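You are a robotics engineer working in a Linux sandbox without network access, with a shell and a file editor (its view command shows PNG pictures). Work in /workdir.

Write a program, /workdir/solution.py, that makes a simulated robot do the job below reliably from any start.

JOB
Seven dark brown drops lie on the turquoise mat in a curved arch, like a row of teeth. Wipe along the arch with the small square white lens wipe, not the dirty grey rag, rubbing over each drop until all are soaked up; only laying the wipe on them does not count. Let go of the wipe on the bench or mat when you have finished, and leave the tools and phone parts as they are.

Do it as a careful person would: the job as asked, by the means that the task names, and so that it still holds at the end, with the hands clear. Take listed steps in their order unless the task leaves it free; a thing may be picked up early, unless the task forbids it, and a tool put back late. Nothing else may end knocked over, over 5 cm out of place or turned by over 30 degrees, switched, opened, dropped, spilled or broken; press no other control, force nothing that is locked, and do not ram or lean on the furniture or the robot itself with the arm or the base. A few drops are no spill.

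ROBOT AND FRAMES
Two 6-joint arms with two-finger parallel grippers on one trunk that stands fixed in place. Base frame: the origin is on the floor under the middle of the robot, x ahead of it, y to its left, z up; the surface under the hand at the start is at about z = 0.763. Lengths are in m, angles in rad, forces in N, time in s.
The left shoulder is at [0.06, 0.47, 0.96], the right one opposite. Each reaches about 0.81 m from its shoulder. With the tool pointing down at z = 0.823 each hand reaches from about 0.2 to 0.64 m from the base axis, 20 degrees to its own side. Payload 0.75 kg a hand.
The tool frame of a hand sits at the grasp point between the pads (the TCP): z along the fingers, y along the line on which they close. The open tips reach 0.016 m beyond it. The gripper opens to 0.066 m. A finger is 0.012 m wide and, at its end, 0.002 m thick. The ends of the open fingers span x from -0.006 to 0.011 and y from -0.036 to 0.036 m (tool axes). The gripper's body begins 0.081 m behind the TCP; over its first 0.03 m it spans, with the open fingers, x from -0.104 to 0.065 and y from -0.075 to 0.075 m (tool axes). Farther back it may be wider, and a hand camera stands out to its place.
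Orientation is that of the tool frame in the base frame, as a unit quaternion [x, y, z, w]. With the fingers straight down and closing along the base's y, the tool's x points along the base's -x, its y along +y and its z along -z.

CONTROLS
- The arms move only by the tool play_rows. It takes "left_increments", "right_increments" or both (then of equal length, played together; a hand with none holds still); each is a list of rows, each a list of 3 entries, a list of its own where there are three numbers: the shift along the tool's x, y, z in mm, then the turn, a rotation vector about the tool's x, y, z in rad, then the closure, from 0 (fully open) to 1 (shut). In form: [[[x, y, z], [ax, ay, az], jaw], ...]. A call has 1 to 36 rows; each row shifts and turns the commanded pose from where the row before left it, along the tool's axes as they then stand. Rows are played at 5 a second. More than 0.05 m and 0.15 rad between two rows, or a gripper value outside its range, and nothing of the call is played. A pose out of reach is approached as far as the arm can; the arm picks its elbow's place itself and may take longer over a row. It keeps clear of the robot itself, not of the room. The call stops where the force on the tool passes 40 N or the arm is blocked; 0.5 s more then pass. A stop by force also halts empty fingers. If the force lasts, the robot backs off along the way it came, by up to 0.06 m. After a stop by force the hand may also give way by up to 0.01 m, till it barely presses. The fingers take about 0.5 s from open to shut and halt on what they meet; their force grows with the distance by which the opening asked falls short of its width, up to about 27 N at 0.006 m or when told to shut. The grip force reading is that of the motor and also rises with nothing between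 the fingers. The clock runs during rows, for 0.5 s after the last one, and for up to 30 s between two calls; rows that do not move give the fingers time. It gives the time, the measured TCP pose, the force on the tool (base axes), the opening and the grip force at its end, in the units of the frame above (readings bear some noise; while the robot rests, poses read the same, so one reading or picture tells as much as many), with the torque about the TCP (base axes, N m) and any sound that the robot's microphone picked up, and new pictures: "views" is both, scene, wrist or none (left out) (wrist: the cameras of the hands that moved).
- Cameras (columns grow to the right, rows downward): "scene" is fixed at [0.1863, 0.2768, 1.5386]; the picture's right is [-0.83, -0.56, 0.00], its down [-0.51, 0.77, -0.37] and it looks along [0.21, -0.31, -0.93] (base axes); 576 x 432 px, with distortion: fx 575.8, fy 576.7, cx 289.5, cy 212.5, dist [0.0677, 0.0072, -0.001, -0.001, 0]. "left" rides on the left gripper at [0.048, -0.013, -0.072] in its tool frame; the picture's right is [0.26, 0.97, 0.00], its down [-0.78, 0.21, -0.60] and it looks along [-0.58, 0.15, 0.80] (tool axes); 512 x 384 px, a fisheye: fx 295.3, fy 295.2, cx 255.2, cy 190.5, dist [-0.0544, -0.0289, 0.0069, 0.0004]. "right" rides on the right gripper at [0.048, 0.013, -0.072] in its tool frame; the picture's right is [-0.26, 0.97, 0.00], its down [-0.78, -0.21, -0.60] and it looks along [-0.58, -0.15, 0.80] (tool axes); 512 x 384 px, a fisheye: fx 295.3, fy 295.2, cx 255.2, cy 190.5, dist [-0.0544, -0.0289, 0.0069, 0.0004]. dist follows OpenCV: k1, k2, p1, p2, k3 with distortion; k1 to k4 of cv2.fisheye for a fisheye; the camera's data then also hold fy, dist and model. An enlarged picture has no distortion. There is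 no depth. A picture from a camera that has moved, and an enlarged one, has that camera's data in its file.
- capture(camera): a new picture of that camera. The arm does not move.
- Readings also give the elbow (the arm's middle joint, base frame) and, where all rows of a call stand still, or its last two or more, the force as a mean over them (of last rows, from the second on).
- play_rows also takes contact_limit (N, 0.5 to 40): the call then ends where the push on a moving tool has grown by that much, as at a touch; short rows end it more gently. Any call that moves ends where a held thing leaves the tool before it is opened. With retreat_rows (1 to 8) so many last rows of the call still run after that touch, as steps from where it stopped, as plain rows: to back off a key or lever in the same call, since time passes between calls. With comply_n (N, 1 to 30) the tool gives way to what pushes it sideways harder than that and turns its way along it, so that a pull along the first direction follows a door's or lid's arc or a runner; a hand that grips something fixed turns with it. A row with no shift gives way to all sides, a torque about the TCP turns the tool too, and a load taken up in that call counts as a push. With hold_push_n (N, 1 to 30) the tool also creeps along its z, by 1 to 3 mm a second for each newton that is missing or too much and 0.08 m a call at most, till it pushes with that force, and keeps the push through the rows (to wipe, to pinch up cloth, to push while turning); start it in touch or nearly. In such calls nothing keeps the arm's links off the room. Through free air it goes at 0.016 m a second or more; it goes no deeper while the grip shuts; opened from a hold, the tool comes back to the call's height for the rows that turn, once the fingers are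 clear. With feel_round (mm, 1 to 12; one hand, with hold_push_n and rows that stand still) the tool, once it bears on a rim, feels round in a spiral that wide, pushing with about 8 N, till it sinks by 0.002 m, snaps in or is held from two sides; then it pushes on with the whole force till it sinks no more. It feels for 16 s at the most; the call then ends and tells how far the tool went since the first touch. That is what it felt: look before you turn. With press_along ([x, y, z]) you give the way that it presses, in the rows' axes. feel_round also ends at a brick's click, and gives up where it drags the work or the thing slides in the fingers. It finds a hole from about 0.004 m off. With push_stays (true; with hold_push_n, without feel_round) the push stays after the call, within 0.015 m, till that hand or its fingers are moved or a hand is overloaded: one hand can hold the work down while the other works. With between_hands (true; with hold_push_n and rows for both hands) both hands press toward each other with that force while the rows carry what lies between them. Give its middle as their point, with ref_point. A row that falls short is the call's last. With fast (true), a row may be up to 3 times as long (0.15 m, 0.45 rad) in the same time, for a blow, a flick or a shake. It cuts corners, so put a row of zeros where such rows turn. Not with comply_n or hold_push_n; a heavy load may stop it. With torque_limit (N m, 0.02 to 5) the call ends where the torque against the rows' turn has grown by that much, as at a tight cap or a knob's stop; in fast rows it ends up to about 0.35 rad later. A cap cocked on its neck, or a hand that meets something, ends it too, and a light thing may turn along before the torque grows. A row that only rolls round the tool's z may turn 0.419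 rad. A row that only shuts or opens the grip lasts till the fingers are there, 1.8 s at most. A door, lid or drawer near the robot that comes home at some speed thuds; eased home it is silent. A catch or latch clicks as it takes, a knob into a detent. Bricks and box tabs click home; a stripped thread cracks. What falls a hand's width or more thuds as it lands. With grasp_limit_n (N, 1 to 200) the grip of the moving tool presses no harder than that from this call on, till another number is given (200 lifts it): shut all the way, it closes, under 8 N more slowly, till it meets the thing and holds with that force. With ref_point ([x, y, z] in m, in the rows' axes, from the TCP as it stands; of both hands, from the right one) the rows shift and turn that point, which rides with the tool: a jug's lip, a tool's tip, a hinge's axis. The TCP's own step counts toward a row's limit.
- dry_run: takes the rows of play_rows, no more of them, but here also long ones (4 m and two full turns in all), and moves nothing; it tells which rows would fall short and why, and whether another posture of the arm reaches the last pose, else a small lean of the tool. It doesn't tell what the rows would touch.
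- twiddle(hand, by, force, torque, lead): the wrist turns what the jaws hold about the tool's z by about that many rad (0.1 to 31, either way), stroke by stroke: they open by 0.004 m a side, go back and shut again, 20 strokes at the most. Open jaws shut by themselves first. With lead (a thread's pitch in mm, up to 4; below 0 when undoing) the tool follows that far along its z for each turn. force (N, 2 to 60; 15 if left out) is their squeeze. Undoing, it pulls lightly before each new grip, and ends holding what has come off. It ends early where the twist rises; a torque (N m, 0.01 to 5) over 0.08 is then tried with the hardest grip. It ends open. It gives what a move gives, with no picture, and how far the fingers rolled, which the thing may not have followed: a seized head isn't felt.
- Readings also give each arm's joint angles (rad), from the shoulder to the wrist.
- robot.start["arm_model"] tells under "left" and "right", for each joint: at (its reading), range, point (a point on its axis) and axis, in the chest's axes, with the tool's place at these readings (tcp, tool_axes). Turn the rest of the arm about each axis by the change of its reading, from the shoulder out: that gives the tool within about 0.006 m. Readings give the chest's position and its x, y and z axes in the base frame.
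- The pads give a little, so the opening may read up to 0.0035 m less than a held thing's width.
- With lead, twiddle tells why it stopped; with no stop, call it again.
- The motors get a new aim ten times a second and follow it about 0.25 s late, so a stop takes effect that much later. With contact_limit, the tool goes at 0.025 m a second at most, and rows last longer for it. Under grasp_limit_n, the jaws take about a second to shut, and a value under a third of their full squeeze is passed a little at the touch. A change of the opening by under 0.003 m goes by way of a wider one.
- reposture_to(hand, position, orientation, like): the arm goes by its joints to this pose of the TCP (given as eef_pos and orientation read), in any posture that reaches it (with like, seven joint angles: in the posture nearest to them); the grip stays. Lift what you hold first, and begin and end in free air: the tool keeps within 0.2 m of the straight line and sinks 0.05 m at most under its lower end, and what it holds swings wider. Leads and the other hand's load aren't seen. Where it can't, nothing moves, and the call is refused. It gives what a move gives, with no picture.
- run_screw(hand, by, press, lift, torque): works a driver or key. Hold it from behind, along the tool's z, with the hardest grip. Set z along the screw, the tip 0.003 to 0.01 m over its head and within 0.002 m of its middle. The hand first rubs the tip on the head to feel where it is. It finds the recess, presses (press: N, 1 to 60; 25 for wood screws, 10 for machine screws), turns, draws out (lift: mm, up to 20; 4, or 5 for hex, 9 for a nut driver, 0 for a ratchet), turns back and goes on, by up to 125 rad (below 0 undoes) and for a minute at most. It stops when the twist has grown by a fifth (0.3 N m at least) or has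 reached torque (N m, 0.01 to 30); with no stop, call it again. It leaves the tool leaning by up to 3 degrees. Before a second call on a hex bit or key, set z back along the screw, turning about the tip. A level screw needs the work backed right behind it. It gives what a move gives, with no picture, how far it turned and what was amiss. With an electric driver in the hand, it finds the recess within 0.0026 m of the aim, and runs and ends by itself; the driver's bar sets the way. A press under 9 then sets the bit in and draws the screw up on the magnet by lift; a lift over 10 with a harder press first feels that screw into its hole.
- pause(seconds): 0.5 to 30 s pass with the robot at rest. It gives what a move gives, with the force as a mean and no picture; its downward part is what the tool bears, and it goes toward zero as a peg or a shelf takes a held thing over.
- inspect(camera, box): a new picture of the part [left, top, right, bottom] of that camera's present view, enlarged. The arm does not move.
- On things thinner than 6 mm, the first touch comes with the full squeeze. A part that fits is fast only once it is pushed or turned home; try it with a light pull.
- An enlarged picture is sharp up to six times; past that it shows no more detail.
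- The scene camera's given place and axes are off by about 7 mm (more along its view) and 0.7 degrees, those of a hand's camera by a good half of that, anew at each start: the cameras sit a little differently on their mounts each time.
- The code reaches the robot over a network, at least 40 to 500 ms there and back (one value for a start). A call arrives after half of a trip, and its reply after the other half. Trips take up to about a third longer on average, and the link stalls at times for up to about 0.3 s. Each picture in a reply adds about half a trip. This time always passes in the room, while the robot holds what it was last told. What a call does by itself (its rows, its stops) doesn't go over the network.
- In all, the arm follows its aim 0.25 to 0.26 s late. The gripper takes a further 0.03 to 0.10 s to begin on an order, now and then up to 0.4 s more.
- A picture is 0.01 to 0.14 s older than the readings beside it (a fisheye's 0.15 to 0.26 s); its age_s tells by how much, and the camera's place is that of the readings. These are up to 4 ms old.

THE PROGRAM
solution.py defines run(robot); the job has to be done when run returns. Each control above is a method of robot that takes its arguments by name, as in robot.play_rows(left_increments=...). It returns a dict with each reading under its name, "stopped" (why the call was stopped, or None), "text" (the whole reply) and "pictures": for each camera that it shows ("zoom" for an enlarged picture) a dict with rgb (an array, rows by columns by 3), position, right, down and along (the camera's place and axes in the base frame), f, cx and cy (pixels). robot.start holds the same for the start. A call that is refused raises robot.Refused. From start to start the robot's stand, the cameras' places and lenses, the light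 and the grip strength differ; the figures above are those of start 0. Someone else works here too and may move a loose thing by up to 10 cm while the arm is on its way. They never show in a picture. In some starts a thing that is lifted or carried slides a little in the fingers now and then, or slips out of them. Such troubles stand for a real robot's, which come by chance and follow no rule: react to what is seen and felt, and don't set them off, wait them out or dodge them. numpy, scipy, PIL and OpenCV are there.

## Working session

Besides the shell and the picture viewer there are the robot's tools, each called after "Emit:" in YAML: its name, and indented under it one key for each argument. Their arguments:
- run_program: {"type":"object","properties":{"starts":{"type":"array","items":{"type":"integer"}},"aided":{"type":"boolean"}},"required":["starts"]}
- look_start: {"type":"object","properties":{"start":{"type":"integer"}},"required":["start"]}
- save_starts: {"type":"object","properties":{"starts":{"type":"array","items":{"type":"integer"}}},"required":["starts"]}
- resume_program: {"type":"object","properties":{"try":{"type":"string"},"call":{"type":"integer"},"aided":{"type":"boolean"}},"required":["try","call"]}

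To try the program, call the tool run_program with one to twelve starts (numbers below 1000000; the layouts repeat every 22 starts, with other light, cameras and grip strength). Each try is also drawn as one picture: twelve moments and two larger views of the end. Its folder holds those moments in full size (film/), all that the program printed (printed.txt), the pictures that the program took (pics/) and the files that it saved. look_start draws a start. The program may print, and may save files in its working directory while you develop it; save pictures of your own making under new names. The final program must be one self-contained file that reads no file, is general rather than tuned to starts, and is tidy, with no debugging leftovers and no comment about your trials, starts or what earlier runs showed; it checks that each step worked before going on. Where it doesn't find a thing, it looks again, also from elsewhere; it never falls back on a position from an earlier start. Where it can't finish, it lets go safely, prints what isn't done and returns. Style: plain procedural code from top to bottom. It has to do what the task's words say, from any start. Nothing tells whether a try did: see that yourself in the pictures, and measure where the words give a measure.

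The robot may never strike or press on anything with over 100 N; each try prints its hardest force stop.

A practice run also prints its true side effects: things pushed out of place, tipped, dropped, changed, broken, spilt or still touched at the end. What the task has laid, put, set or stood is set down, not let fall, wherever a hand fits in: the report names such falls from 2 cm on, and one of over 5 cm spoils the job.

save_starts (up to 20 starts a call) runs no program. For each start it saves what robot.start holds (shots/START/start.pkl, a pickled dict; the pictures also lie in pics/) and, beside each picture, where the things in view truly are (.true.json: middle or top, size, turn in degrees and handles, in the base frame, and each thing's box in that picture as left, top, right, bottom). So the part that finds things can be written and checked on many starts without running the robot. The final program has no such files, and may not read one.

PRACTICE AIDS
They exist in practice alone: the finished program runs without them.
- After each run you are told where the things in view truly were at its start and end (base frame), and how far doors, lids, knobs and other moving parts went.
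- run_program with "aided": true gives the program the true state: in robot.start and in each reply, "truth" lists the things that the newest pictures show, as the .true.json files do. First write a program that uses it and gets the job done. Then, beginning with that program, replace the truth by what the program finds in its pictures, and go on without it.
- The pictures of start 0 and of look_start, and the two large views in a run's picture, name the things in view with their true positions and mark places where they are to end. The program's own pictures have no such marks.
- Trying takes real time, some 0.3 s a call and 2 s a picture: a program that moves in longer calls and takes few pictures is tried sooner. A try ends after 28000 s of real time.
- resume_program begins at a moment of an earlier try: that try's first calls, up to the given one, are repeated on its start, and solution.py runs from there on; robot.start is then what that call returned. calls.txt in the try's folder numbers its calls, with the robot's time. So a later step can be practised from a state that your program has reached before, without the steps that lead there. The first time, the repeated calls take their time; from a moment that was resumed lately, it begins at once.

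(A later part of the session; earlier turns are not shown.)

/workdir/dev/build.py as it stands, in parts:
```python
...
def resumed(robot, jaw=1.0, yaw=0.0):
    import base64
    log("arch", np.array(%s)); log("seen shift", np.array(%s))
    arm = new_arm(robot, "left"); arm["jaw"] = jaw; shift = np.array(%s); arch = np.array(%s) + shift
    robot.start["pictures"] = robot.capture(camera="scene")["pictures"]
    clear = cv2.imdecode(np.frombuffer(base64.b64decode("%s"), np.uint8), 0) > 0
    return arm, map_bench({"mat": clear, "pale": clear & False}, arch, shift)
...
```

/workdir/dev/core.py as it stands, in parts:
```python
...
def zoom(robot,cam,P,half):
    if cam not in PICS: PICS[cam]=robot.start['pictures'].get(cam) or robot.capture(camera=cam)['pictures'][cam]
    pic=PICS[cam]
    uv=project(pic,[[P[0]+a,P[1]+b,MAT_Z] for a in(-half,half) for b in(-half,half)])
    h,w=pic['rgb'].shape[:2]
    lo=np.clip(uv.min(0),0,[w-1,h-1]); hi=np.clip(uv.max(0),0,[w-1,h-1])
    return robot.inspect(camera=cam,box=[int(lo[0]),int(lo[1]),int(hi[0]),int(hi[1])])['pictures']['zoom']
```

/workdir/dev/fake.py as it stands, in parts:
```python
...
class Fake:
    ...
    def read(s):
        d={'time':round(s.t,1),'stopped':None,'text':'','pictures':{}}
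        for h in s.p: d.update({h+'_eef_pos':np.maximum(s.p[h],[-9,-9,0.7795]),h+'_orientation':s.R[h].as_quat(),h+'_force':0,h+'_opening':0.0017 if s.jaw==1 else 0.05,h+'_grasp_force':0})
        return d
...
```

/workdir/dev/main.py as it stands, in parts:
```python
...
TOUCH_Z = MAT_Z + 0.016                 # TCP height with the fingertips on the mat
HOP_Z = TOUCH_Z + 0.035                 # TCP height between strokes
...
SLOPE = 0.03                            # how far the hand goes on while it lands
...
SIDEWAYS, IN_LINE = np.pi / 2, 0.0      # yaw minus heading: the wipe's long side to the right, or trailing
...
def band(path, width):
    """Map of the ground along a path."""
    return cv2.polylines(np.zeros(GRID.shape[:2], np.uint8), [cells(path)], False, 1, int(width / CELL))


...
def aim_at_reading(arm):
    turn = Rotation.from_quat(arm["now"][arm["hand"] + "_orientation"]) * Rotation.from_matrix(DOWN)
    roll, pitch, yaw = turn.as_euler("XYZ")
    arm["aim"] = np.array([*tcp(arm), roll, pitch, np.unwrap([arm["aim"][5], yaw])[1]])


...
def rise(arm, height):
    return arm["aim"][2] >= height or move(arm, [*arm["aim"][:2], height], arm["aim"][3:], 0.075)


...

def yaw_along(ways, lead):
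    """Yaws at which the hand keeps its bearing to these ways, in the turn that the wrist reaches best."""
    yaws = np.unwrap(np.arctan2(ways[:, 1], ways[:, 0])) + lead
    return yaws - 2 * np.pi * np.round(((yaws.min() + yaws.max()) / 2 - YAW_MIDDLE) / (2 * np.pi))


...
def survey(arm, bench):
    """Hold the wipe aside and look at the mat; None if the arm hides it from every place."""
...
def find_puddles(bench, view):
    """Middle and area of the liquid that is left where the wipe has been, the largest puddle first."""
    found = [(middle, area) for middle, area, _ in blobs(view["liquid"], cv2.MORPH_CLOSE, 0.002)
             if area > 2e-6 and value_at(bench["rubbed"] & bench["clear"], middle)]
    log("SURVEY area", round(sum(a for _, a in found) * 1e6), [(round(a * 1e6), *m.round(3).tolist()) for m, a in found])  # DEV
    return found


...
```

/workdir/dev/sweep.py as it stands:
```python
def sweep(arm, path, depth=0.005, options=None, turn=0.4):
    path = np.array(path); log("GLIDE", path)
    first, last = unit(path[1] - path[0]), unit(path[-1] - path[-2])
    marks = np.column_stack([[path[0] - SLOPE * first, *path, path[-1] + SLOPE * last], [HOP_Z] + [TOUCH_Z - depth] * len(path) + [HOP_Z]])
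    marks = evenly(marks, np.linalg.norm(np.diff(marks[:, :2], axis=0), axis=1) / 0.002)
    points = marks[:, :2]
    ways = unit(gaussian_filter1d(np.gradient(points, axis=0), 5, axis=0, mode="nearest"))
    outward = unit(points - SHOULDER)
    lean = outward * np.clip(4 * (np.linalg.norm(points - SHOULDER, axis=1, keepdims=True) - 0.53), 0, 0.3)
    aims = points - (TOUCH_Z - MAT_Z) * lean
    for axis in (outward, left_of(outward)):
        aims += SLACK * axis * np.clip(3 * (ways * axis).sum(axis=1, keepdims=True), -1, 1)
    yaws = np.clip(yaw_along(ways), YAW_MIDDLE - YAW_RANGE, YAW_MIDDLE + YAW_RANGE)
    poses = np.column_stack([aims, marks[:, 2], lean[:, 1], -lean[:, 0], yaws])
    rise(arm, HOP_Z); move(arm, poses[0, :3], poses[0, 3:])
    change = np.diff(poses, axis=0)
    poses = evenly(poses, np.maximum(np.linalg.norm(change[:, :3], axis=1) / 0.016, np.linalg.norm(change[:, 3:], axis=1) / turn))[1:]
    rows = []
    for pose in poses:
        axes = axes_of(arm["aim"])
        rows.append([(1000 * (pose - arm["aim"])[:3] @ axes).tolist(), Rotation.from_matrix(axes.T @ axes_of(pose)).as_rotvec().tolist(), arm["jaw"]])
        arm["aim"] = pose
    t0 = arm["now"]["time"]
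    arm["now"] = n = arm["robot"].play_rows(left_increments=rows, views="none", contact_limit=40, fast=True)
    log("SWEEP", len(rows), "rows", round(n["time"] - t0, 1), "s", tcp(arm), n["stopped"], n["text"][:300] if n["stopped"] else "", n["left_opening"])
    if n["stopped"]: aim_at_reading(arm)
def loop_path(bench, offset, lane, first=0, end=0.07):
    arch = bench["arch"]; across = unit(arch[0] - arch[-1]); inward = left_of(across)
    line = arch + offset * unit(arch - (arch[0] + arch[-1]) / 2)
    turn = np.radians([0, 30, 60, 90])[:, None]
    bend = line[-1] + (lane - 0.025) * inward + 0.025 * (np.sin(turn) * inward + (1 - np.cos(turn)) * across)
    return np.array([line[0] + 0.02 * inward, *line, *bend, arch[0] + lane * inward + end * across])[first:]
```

```bash
cd /workdir; cut -c1-200 runs/034_start7/log.txt | grep -E "SURVEY|STROKE|^ +[0-9]+ 2 t|^arch T|^arch F|hidden" | sed 's/F \[.*open//'; python dev/ov.py 034_start7 >/dev/null
```

```text
    16 2 t 41.2 [0.3734, 0.1572, 0.78] [-2.0, 5.0, -5.0] [0.0, 0.0, 1.31]  0.0018   
    36 2 t 49.2 [0.4089, 0.0918, 0.7798] [-12.0, -2.0, -10.0] [-0.0, -0.0, -0.23]  0.0018   
hidden 25.25 t 52.9
SURVEY area 568 [(153, 0.349, 0.062), (152, 0.391, 0.087), (148, 0.374, 0.067), (114, 0.396, 0.111)]
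    18 2 t 63.3 [0.3783, 0.1621, 0.7799] [-2.0, 4.0, -5.0] [0.0, 0.0, 1.28]  0.0019   
    36 2 t 71.2 [0.4141, 0.0946, 0.7798] [-11.0, -3.0, -10.0] [0.0, 0.0, -0.23]  0.0018   
    36 2 t 86.3 [0.2992, 0.237, 0.7801] [-11.0, 16.0, -10.0] [-0.0, -0.0, -3.14]  0.0018   
hidden 0.75 t 93.2
SURVEY area 297 [(159, 0.31, 0.09), (126, 0.35, 0.069), (7, 0.391, 0.089), (5, 0.325, 0.048)]
    31 2 t 112.5 [0.3136, 0.233, 0.7801] [-11.0, 17.0, -5.0] [-0.0, -0.0, -3.14]  0.0019   
arch True
hidden 0.25 t 119.5
SURVEY area 332 [(154, 0.31, 0.094), (122, 0.35, 0.069), (49, 0.404, 0.095), (7, 0.381, 0.064)]
STROKE [0.3098, 0.0936] 154 to [0.3736, 0.2596] cost 90.3
    12 2 t 135.3 [0.3807, 0.2519, 0.78] [-4.0, 9.0, -5.0] [-0.0, -0.0, 0.79]  0.0019   
STROKE [0.3501, 0.069] 122 to [0.2817, 0.2569] cost 80.0
    8 2 t 150.5 [0.291, 0.2484, 0.78] [-15.0, 17.0, -5.0] [-0.0, -0.0, 1.9]  0.0019   
STROKE [0.404, 0.0951] 49 to [0.2951, 0.0318] cost 14.3
    18 2 t 167.4 [0.3045, 0.0267, 0.7796] [-27.0, 5.0, -5.0] [-0.0, -0.0, -3.43]  0.0018   
hidden 0.75 t 174.8
SURVEY area 335 [(177, 0.311, 0.092), (149, 0.343, 0.076), (9, 0.412, 0.095)]
STROKE [0.3106, 0.0919] 177 to [0.3744, 0.258] cost 115.8
    12 2 t 190.4 [0.381, 0.2506, 0.7803] [-5.0, 8.0, -5.0] [-0.0, -0.0, 0.79]  0.0019   
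STROKE [0.3429, 0.0765] 149 to [0.2855, 0.2736] cost 101.1
    9 2 t 206.0 [0.292, 0.2665, 0.7801] [-17.0, 19.0, -5.0] [-0.0, -0.0, 1.9]  0.0019   
STROKE [0.4122, 0.095] 9 to [0.3912, 0.0082] cost 7.8
    5 2 t 220.4 [0.3959, 0.0005, 0.781] [-16.0, -1.0, -6.0] [-0.12, -0.09, -2.01]  0.0019   
hidden 0.0 t 225.8
SURVEY area 282 [(259, 0.31, 0.09), (23, 0.34, 0.08)]
STROKE [0.3098, 0.0902] 259 to [0.3736, 0.2563] cost 198.8
    12 2 t 241.4 [0.3791, 0.2478, 0.7802] [-3.0, 10.0, -5.0] [-0.0, -0.0, 0.79]  0.0019   
STROKE [0.3403, 0.0801] 23 to [0.3186, 0.2032] cost 4.3
    5 2 t 253.4 [0.3239, 0.194, 0.7798] [-12.0, 19.0, -5.0] [-0.0, -0.0, 1.75]  0.0019   
hidden 0.0 t 258.4
SURVEY area 271 [(244, 0.311, 0.09), (27, 0.337, 0.076)]
```

View /tmp/o.png

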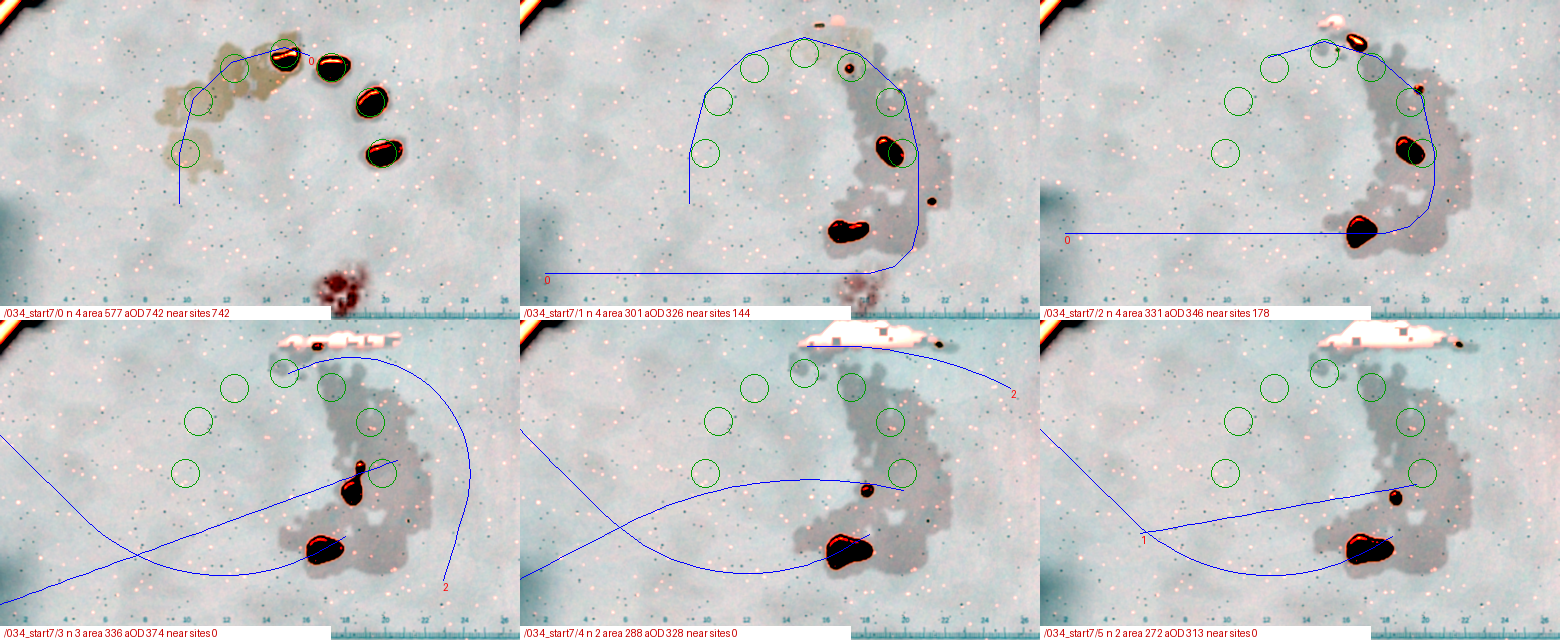

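```bash
cd /workdir; ls runs/034_start7/film runs/034_start7/pics | head -n 50 | tr '\n' ' '; python - <<'E'
from PIL import Image
import glob
fs=sorted(glob.glob('/workdir/runs/034_start7/pics/*zoom.png'))
O=Image.new('RGB',(520*3,400*2))
for k,f in enumerate(fs[:6]):
    i=Image.open(f).convert('RGB'); i.thumbnail((520,400)); O.paste(i,(520*(k%3),400*(k//3)))
O.save('/tmp/a.png')
E
```

```text
runs/034_start7/film: 00_29s.png 01_37s.png 02_57s.png 03_71s.png 04_93s.png 05_120s.png 06_150s.png 07_169s.png 08_190s.png 09_220s.png 10_245s.png 11_259s.png  runs/034_start7/pics: 025_scene.json 025_scene.png 035_zoom.json 035_zoom.png 048_zoom.json 048_zoom.png 056_zoom.json 056_zoom.png 075_zoom.json 075_zoom.png 093_zoom.json 093_zoom.png 106_zoom.json 106_zoom.png 
```

View /tmp/a.png

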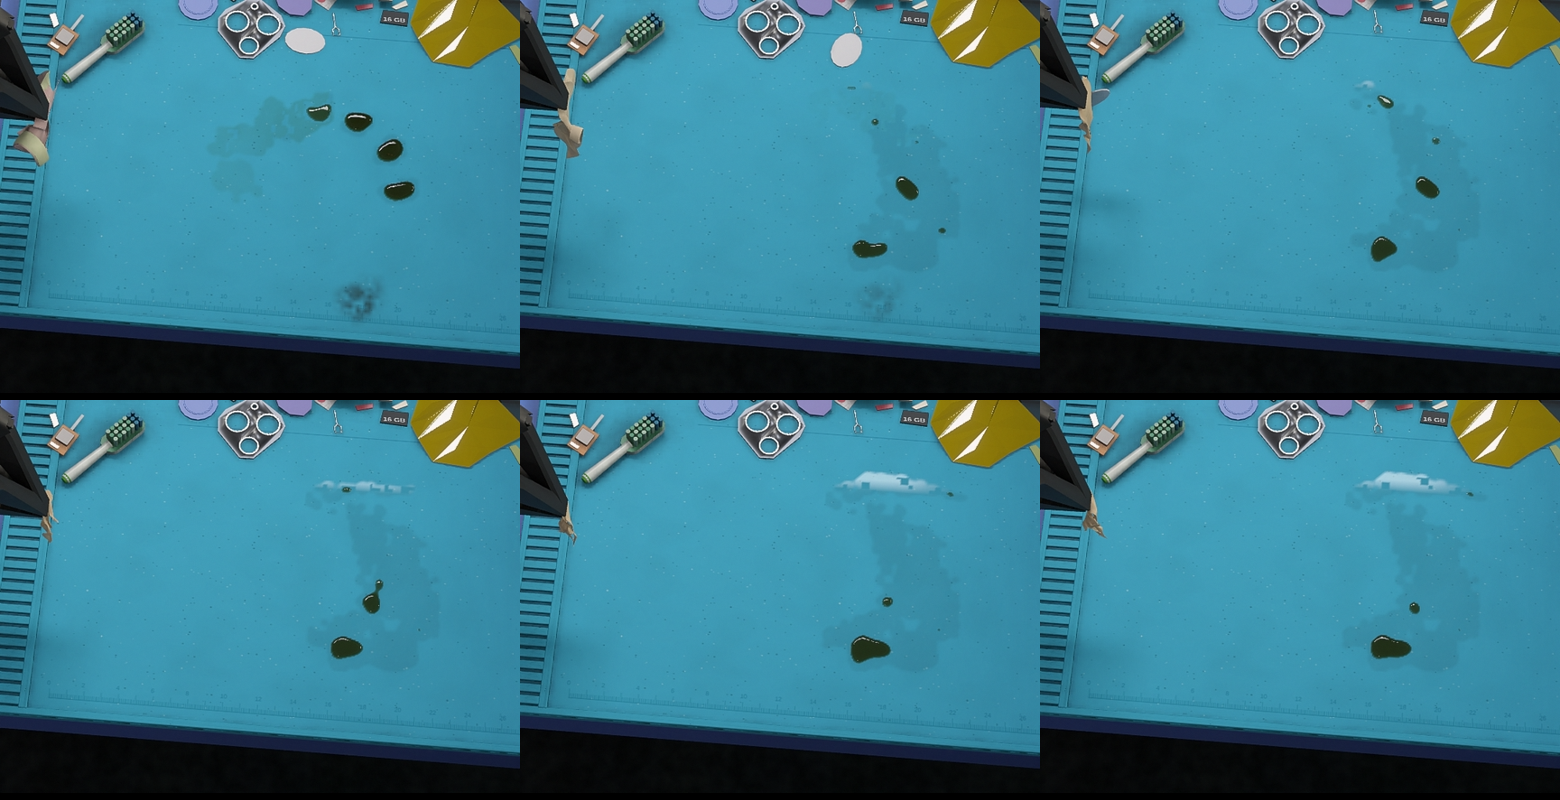

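```bash
cd /workdir; python - <<'E'
from PIL import Image
import glob
fs=sorted(glob.glob('/workdir/runs/034_start7/film/*.png'))
print(Image.open(fs[0]).size)
O=Image.new('RGB',(520*3,390*2))
for k,f in enumerate([fs[i] for i in (1,3,6,7,8,9)]):
    i=Image.open(f).convert('RGB'); i.thumbnail((520,390)); O.paste(i,(520*(k%3),390*(k//3)))
O.save('/tmp/a.png')
E
```

```text
(640, 400)
```

View /tmp/a.png

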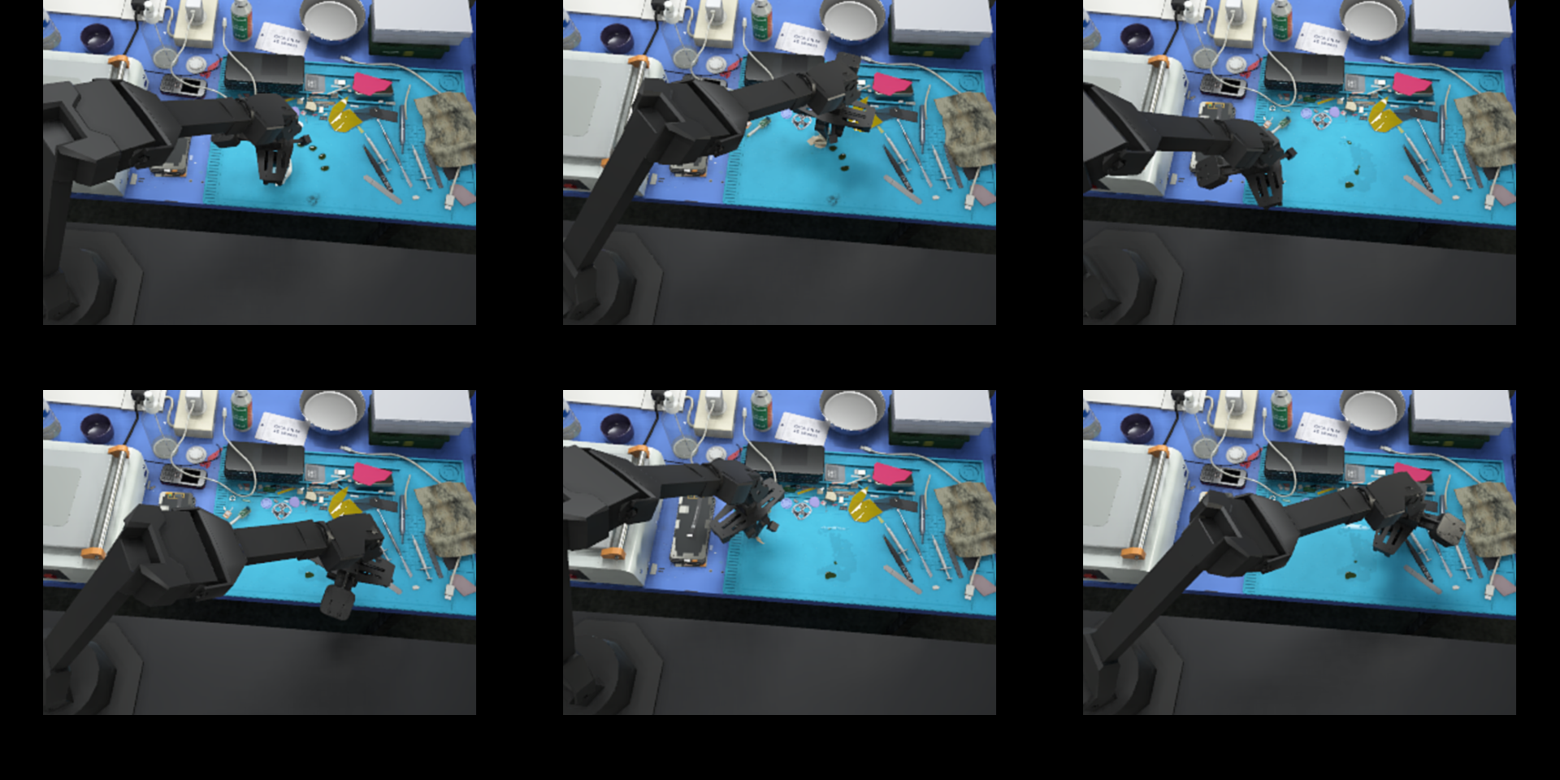

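```bash
cd /workdir; grep -n " 9[0-4]\.[0-9] s" runs/034_start7/calls.txt; python - <<'E'
s=open('dev/sweep.py').read()
s=s.replace("def sweep(arm, path, depth=0.005, options=None, turn=0.4):","def sweep(arm, path, depth=0.005, lead=SIDEWAYS, turn=0.4):").replace("yaw_along(ways)","yaw_along(ways, lead)")
s=s.replace(", *path, path[-1] + SLOPE * last], [HOP_Z] + [TOUCH_Z - depth] * len(path) + [HOP_Z]])",", *path], [HOP_Z] + [TOUCH_Z - depth] * len(path)])")
s=s.replace('views="none"','views="wrist"')
s=s.replace('    if n["stopped"]: aim_at_reading(arm)\n','    if n["stopped"]: aim_at_reading(arm)\n    rise(arm, HOP_Z)\n')
open('dev/sweep.py','w').write(s)
E
cat dev/sweep.py > dev/x14.py; cat >> dev/x14.py <<'E'
def run(robot):
    arm, bench = resumed(robot)
    bench["rubbed"] |= band(loop_path(bench, 0, 0.04), 0.09)
    for a, b, depth, lead in (((0.305, 0.075), (0.305, 0.22), 0.004, SIDEWAYS), ((0.345, 0.05), (0.335, 0.22), -0.007, SIDEWAYS),
                              ((0.305, 0.07), (0.29, 0.22), -0.007, IN_LINE), ((0.345, 0.05), (0.365, 0.22), -0.014, IN_LINE)):
        sweep(arm, [a, b], depth, lead); find_puddles(bench, survey(arm, bench))
E
python dev/build.py x14.py 020_start7
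```

```text
34:34 93.2 s play_rows
35:35 93.5 s inspect
```

```bash
cd /workdir; ls; ls dev runs; wc -l dev/main.py solution.py; cat dev/x14.py
```

```text
dev
pics
runs
shots
solution.py
start0
dev:
base.py
build.py
cam.py
chase.py
close.py
core.py
e1.py
e10.py
e11.py
e12.py
e2.py
e3.py
e4.py
e5.py
e6.py
e7.py
e8.py
e9.py
enh.py
exp.py
fake.py
fly.py
left.py
main.py
main_v1.py
main_v2.py
main_v3.py
mk.py
mont.py
ov.py
pnp.py
r1.py
sweep.py
t_see.py
tint.py
vis.py
vol.py
x1.py
x10.py
x11.py
x12.py
x13.py
x14.py
x2.py
x3.py
x4.py
x5.py
x6.py
x7.py
x8.py
x9.py

runs:
003_start0
004_start0
005_start0
005_start1
005_start2
006_start1
006_start10
006_start11
006_start2
006_start5
006_start7
007_start2
008_start2
009_start0
009_start1
009_start2
009_start7
010_start2
011_start2
012_start0
012_start1
012_start2
013_start2
014_start2
015_start1
015_start2
015_start7
016_start1
017_start2
018_start2
019_start0
019_start10
019_start18
019_start31
019_start5
019_start7
020_start31
020_start5
020_start7
021_start7
022_start5
023_start7
024_start7
025_start7
026_start0
027_start7
028_start0
029_start0
030_start0
031_start7
032_start7
033_start7
034_start7
  517 dev/main.py
  553 solution.py
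 1070 total
def sweep(arm, path, depth=0.005, lead=SIDEWAYS, turn=0.4):
    path = np.array(path); log("GLIDE", path)
    first, last = unit(path[1] - path[0]), unit(path[-1] - path[-2])
    marks = np.column_stack([[path[0] - SLOPE * first, *path], [HOP_Z] + [TOUCH_Z - depth] * len(path)])
    marks = evenly(marks, np.linalg.norm(np.diff(marks[:, :2], axis=0), axis=1) / 0.002)
    points = marks[:, :2]
    ways = unit(gaussian_filter1d(np.gradient(points, axis=0), 5, axis=0, mode="nearest"))
    outward = unit(points - SHOULDER)
    lean = outward * np.clip(4 * (np.linalg.norm(points - SHOULDER, axis=1, keepdims=True) - 0.53), 0, 0.3)
    aims = points - (TOUCH_Z - MAT_Z) * lean
    for axis in (outward, left_of(outward)):
        aims += SLACK * axis * np.clip(3 * (ways * axis).sum(axis=1, keepdims=True), -1, 1)
    yaws = np.clip(yaw_along(ways, lead), YAW_MIDDLE - YAW_RANGE, YAW_MIDDLE + YAW_RANGE)
    poses = np.column_stack([aims, marks[:, 2], lean[:, 1], -lean[:, 0], yaws])
    rise(arm, HOP_Z); move(arm, poses[0, :3], poses[0, 3:])
    change = np.diff(poses, axis=0)
    poses = evenly(poses, np.maximum(np.linalg.norm(change[:, :3], axis=1) / 0.016, np.linalg.norm(change[:, 3:], axis=1) / turn))[1:]
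    rows = []
    for pose in poses:
        axes = axes_of(arm["aim"])
        rows.append([(1000 * (pose - arm["aim"])[:3] @ axes).tolist(), Rotation.from_matrix(axes.T @ axes_of(pose)).as_rotvec().tolist(), arm["jaw"]])
        arm["aim"] = pose
    t0 = arm["now"]["time"]
    arm["now"] = n = arm["robot"].play_rows(left_increments=rows, views="wrist", contact_limit=40, fast=True)
    log("SWEEP", len(rows), "rows", round(n["time"] - t0, 1), "s", tcp(arm), n["stopped"], n["text"][:300] if n["stopped"] else "", n["left_opening"])
    if n["stopped"]: aim_at_reading(arm)
    rise(arm, HOP_Z)
def loop_path(bench, offset, lane, first=0, end=0.07):
    arch = bench["arch"]; across = unit(arch[0] - arch[-1]); inward = left_of(across)
    line = arch + offset * unit(arch - (arch[0] + arch[-1]) / 2)
    turn = np.radians([0, 30, 60, 90])[:, None]
    bend = line[-1] + (lane - 0.025) * inward + 0.025 * (np.sin(turn) * inward + (1 - np.cos(turn)) * across)
    return np.array([line[0] + 0.02 * inward, *line, *bend, arch[0] + lane * inward + end * across])[first:]
def run(robot):
    arm, bench = resumed(robot)
    bench["rubbed"] |= band(loop_path(bench, 0, 0.04), 0.09)
    for a, b, depth, lead in (((0.305, 0.075), (0.305, 0.22), 0.004, SIDEWAYS), ((0.345, 0.05), (0.335, 0.22), -0.007, SIDEWAYS),
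                              ((0.305, 0.07), (0.29, 0.22), -0.007, IN_LINE), ((0.345, 0.05), (0.365, 0.22), -0.014, IN_LINE)):
        sweep(arm, [a, b], depth, lead); find_puddles(bench, survey(arm, bench))
```

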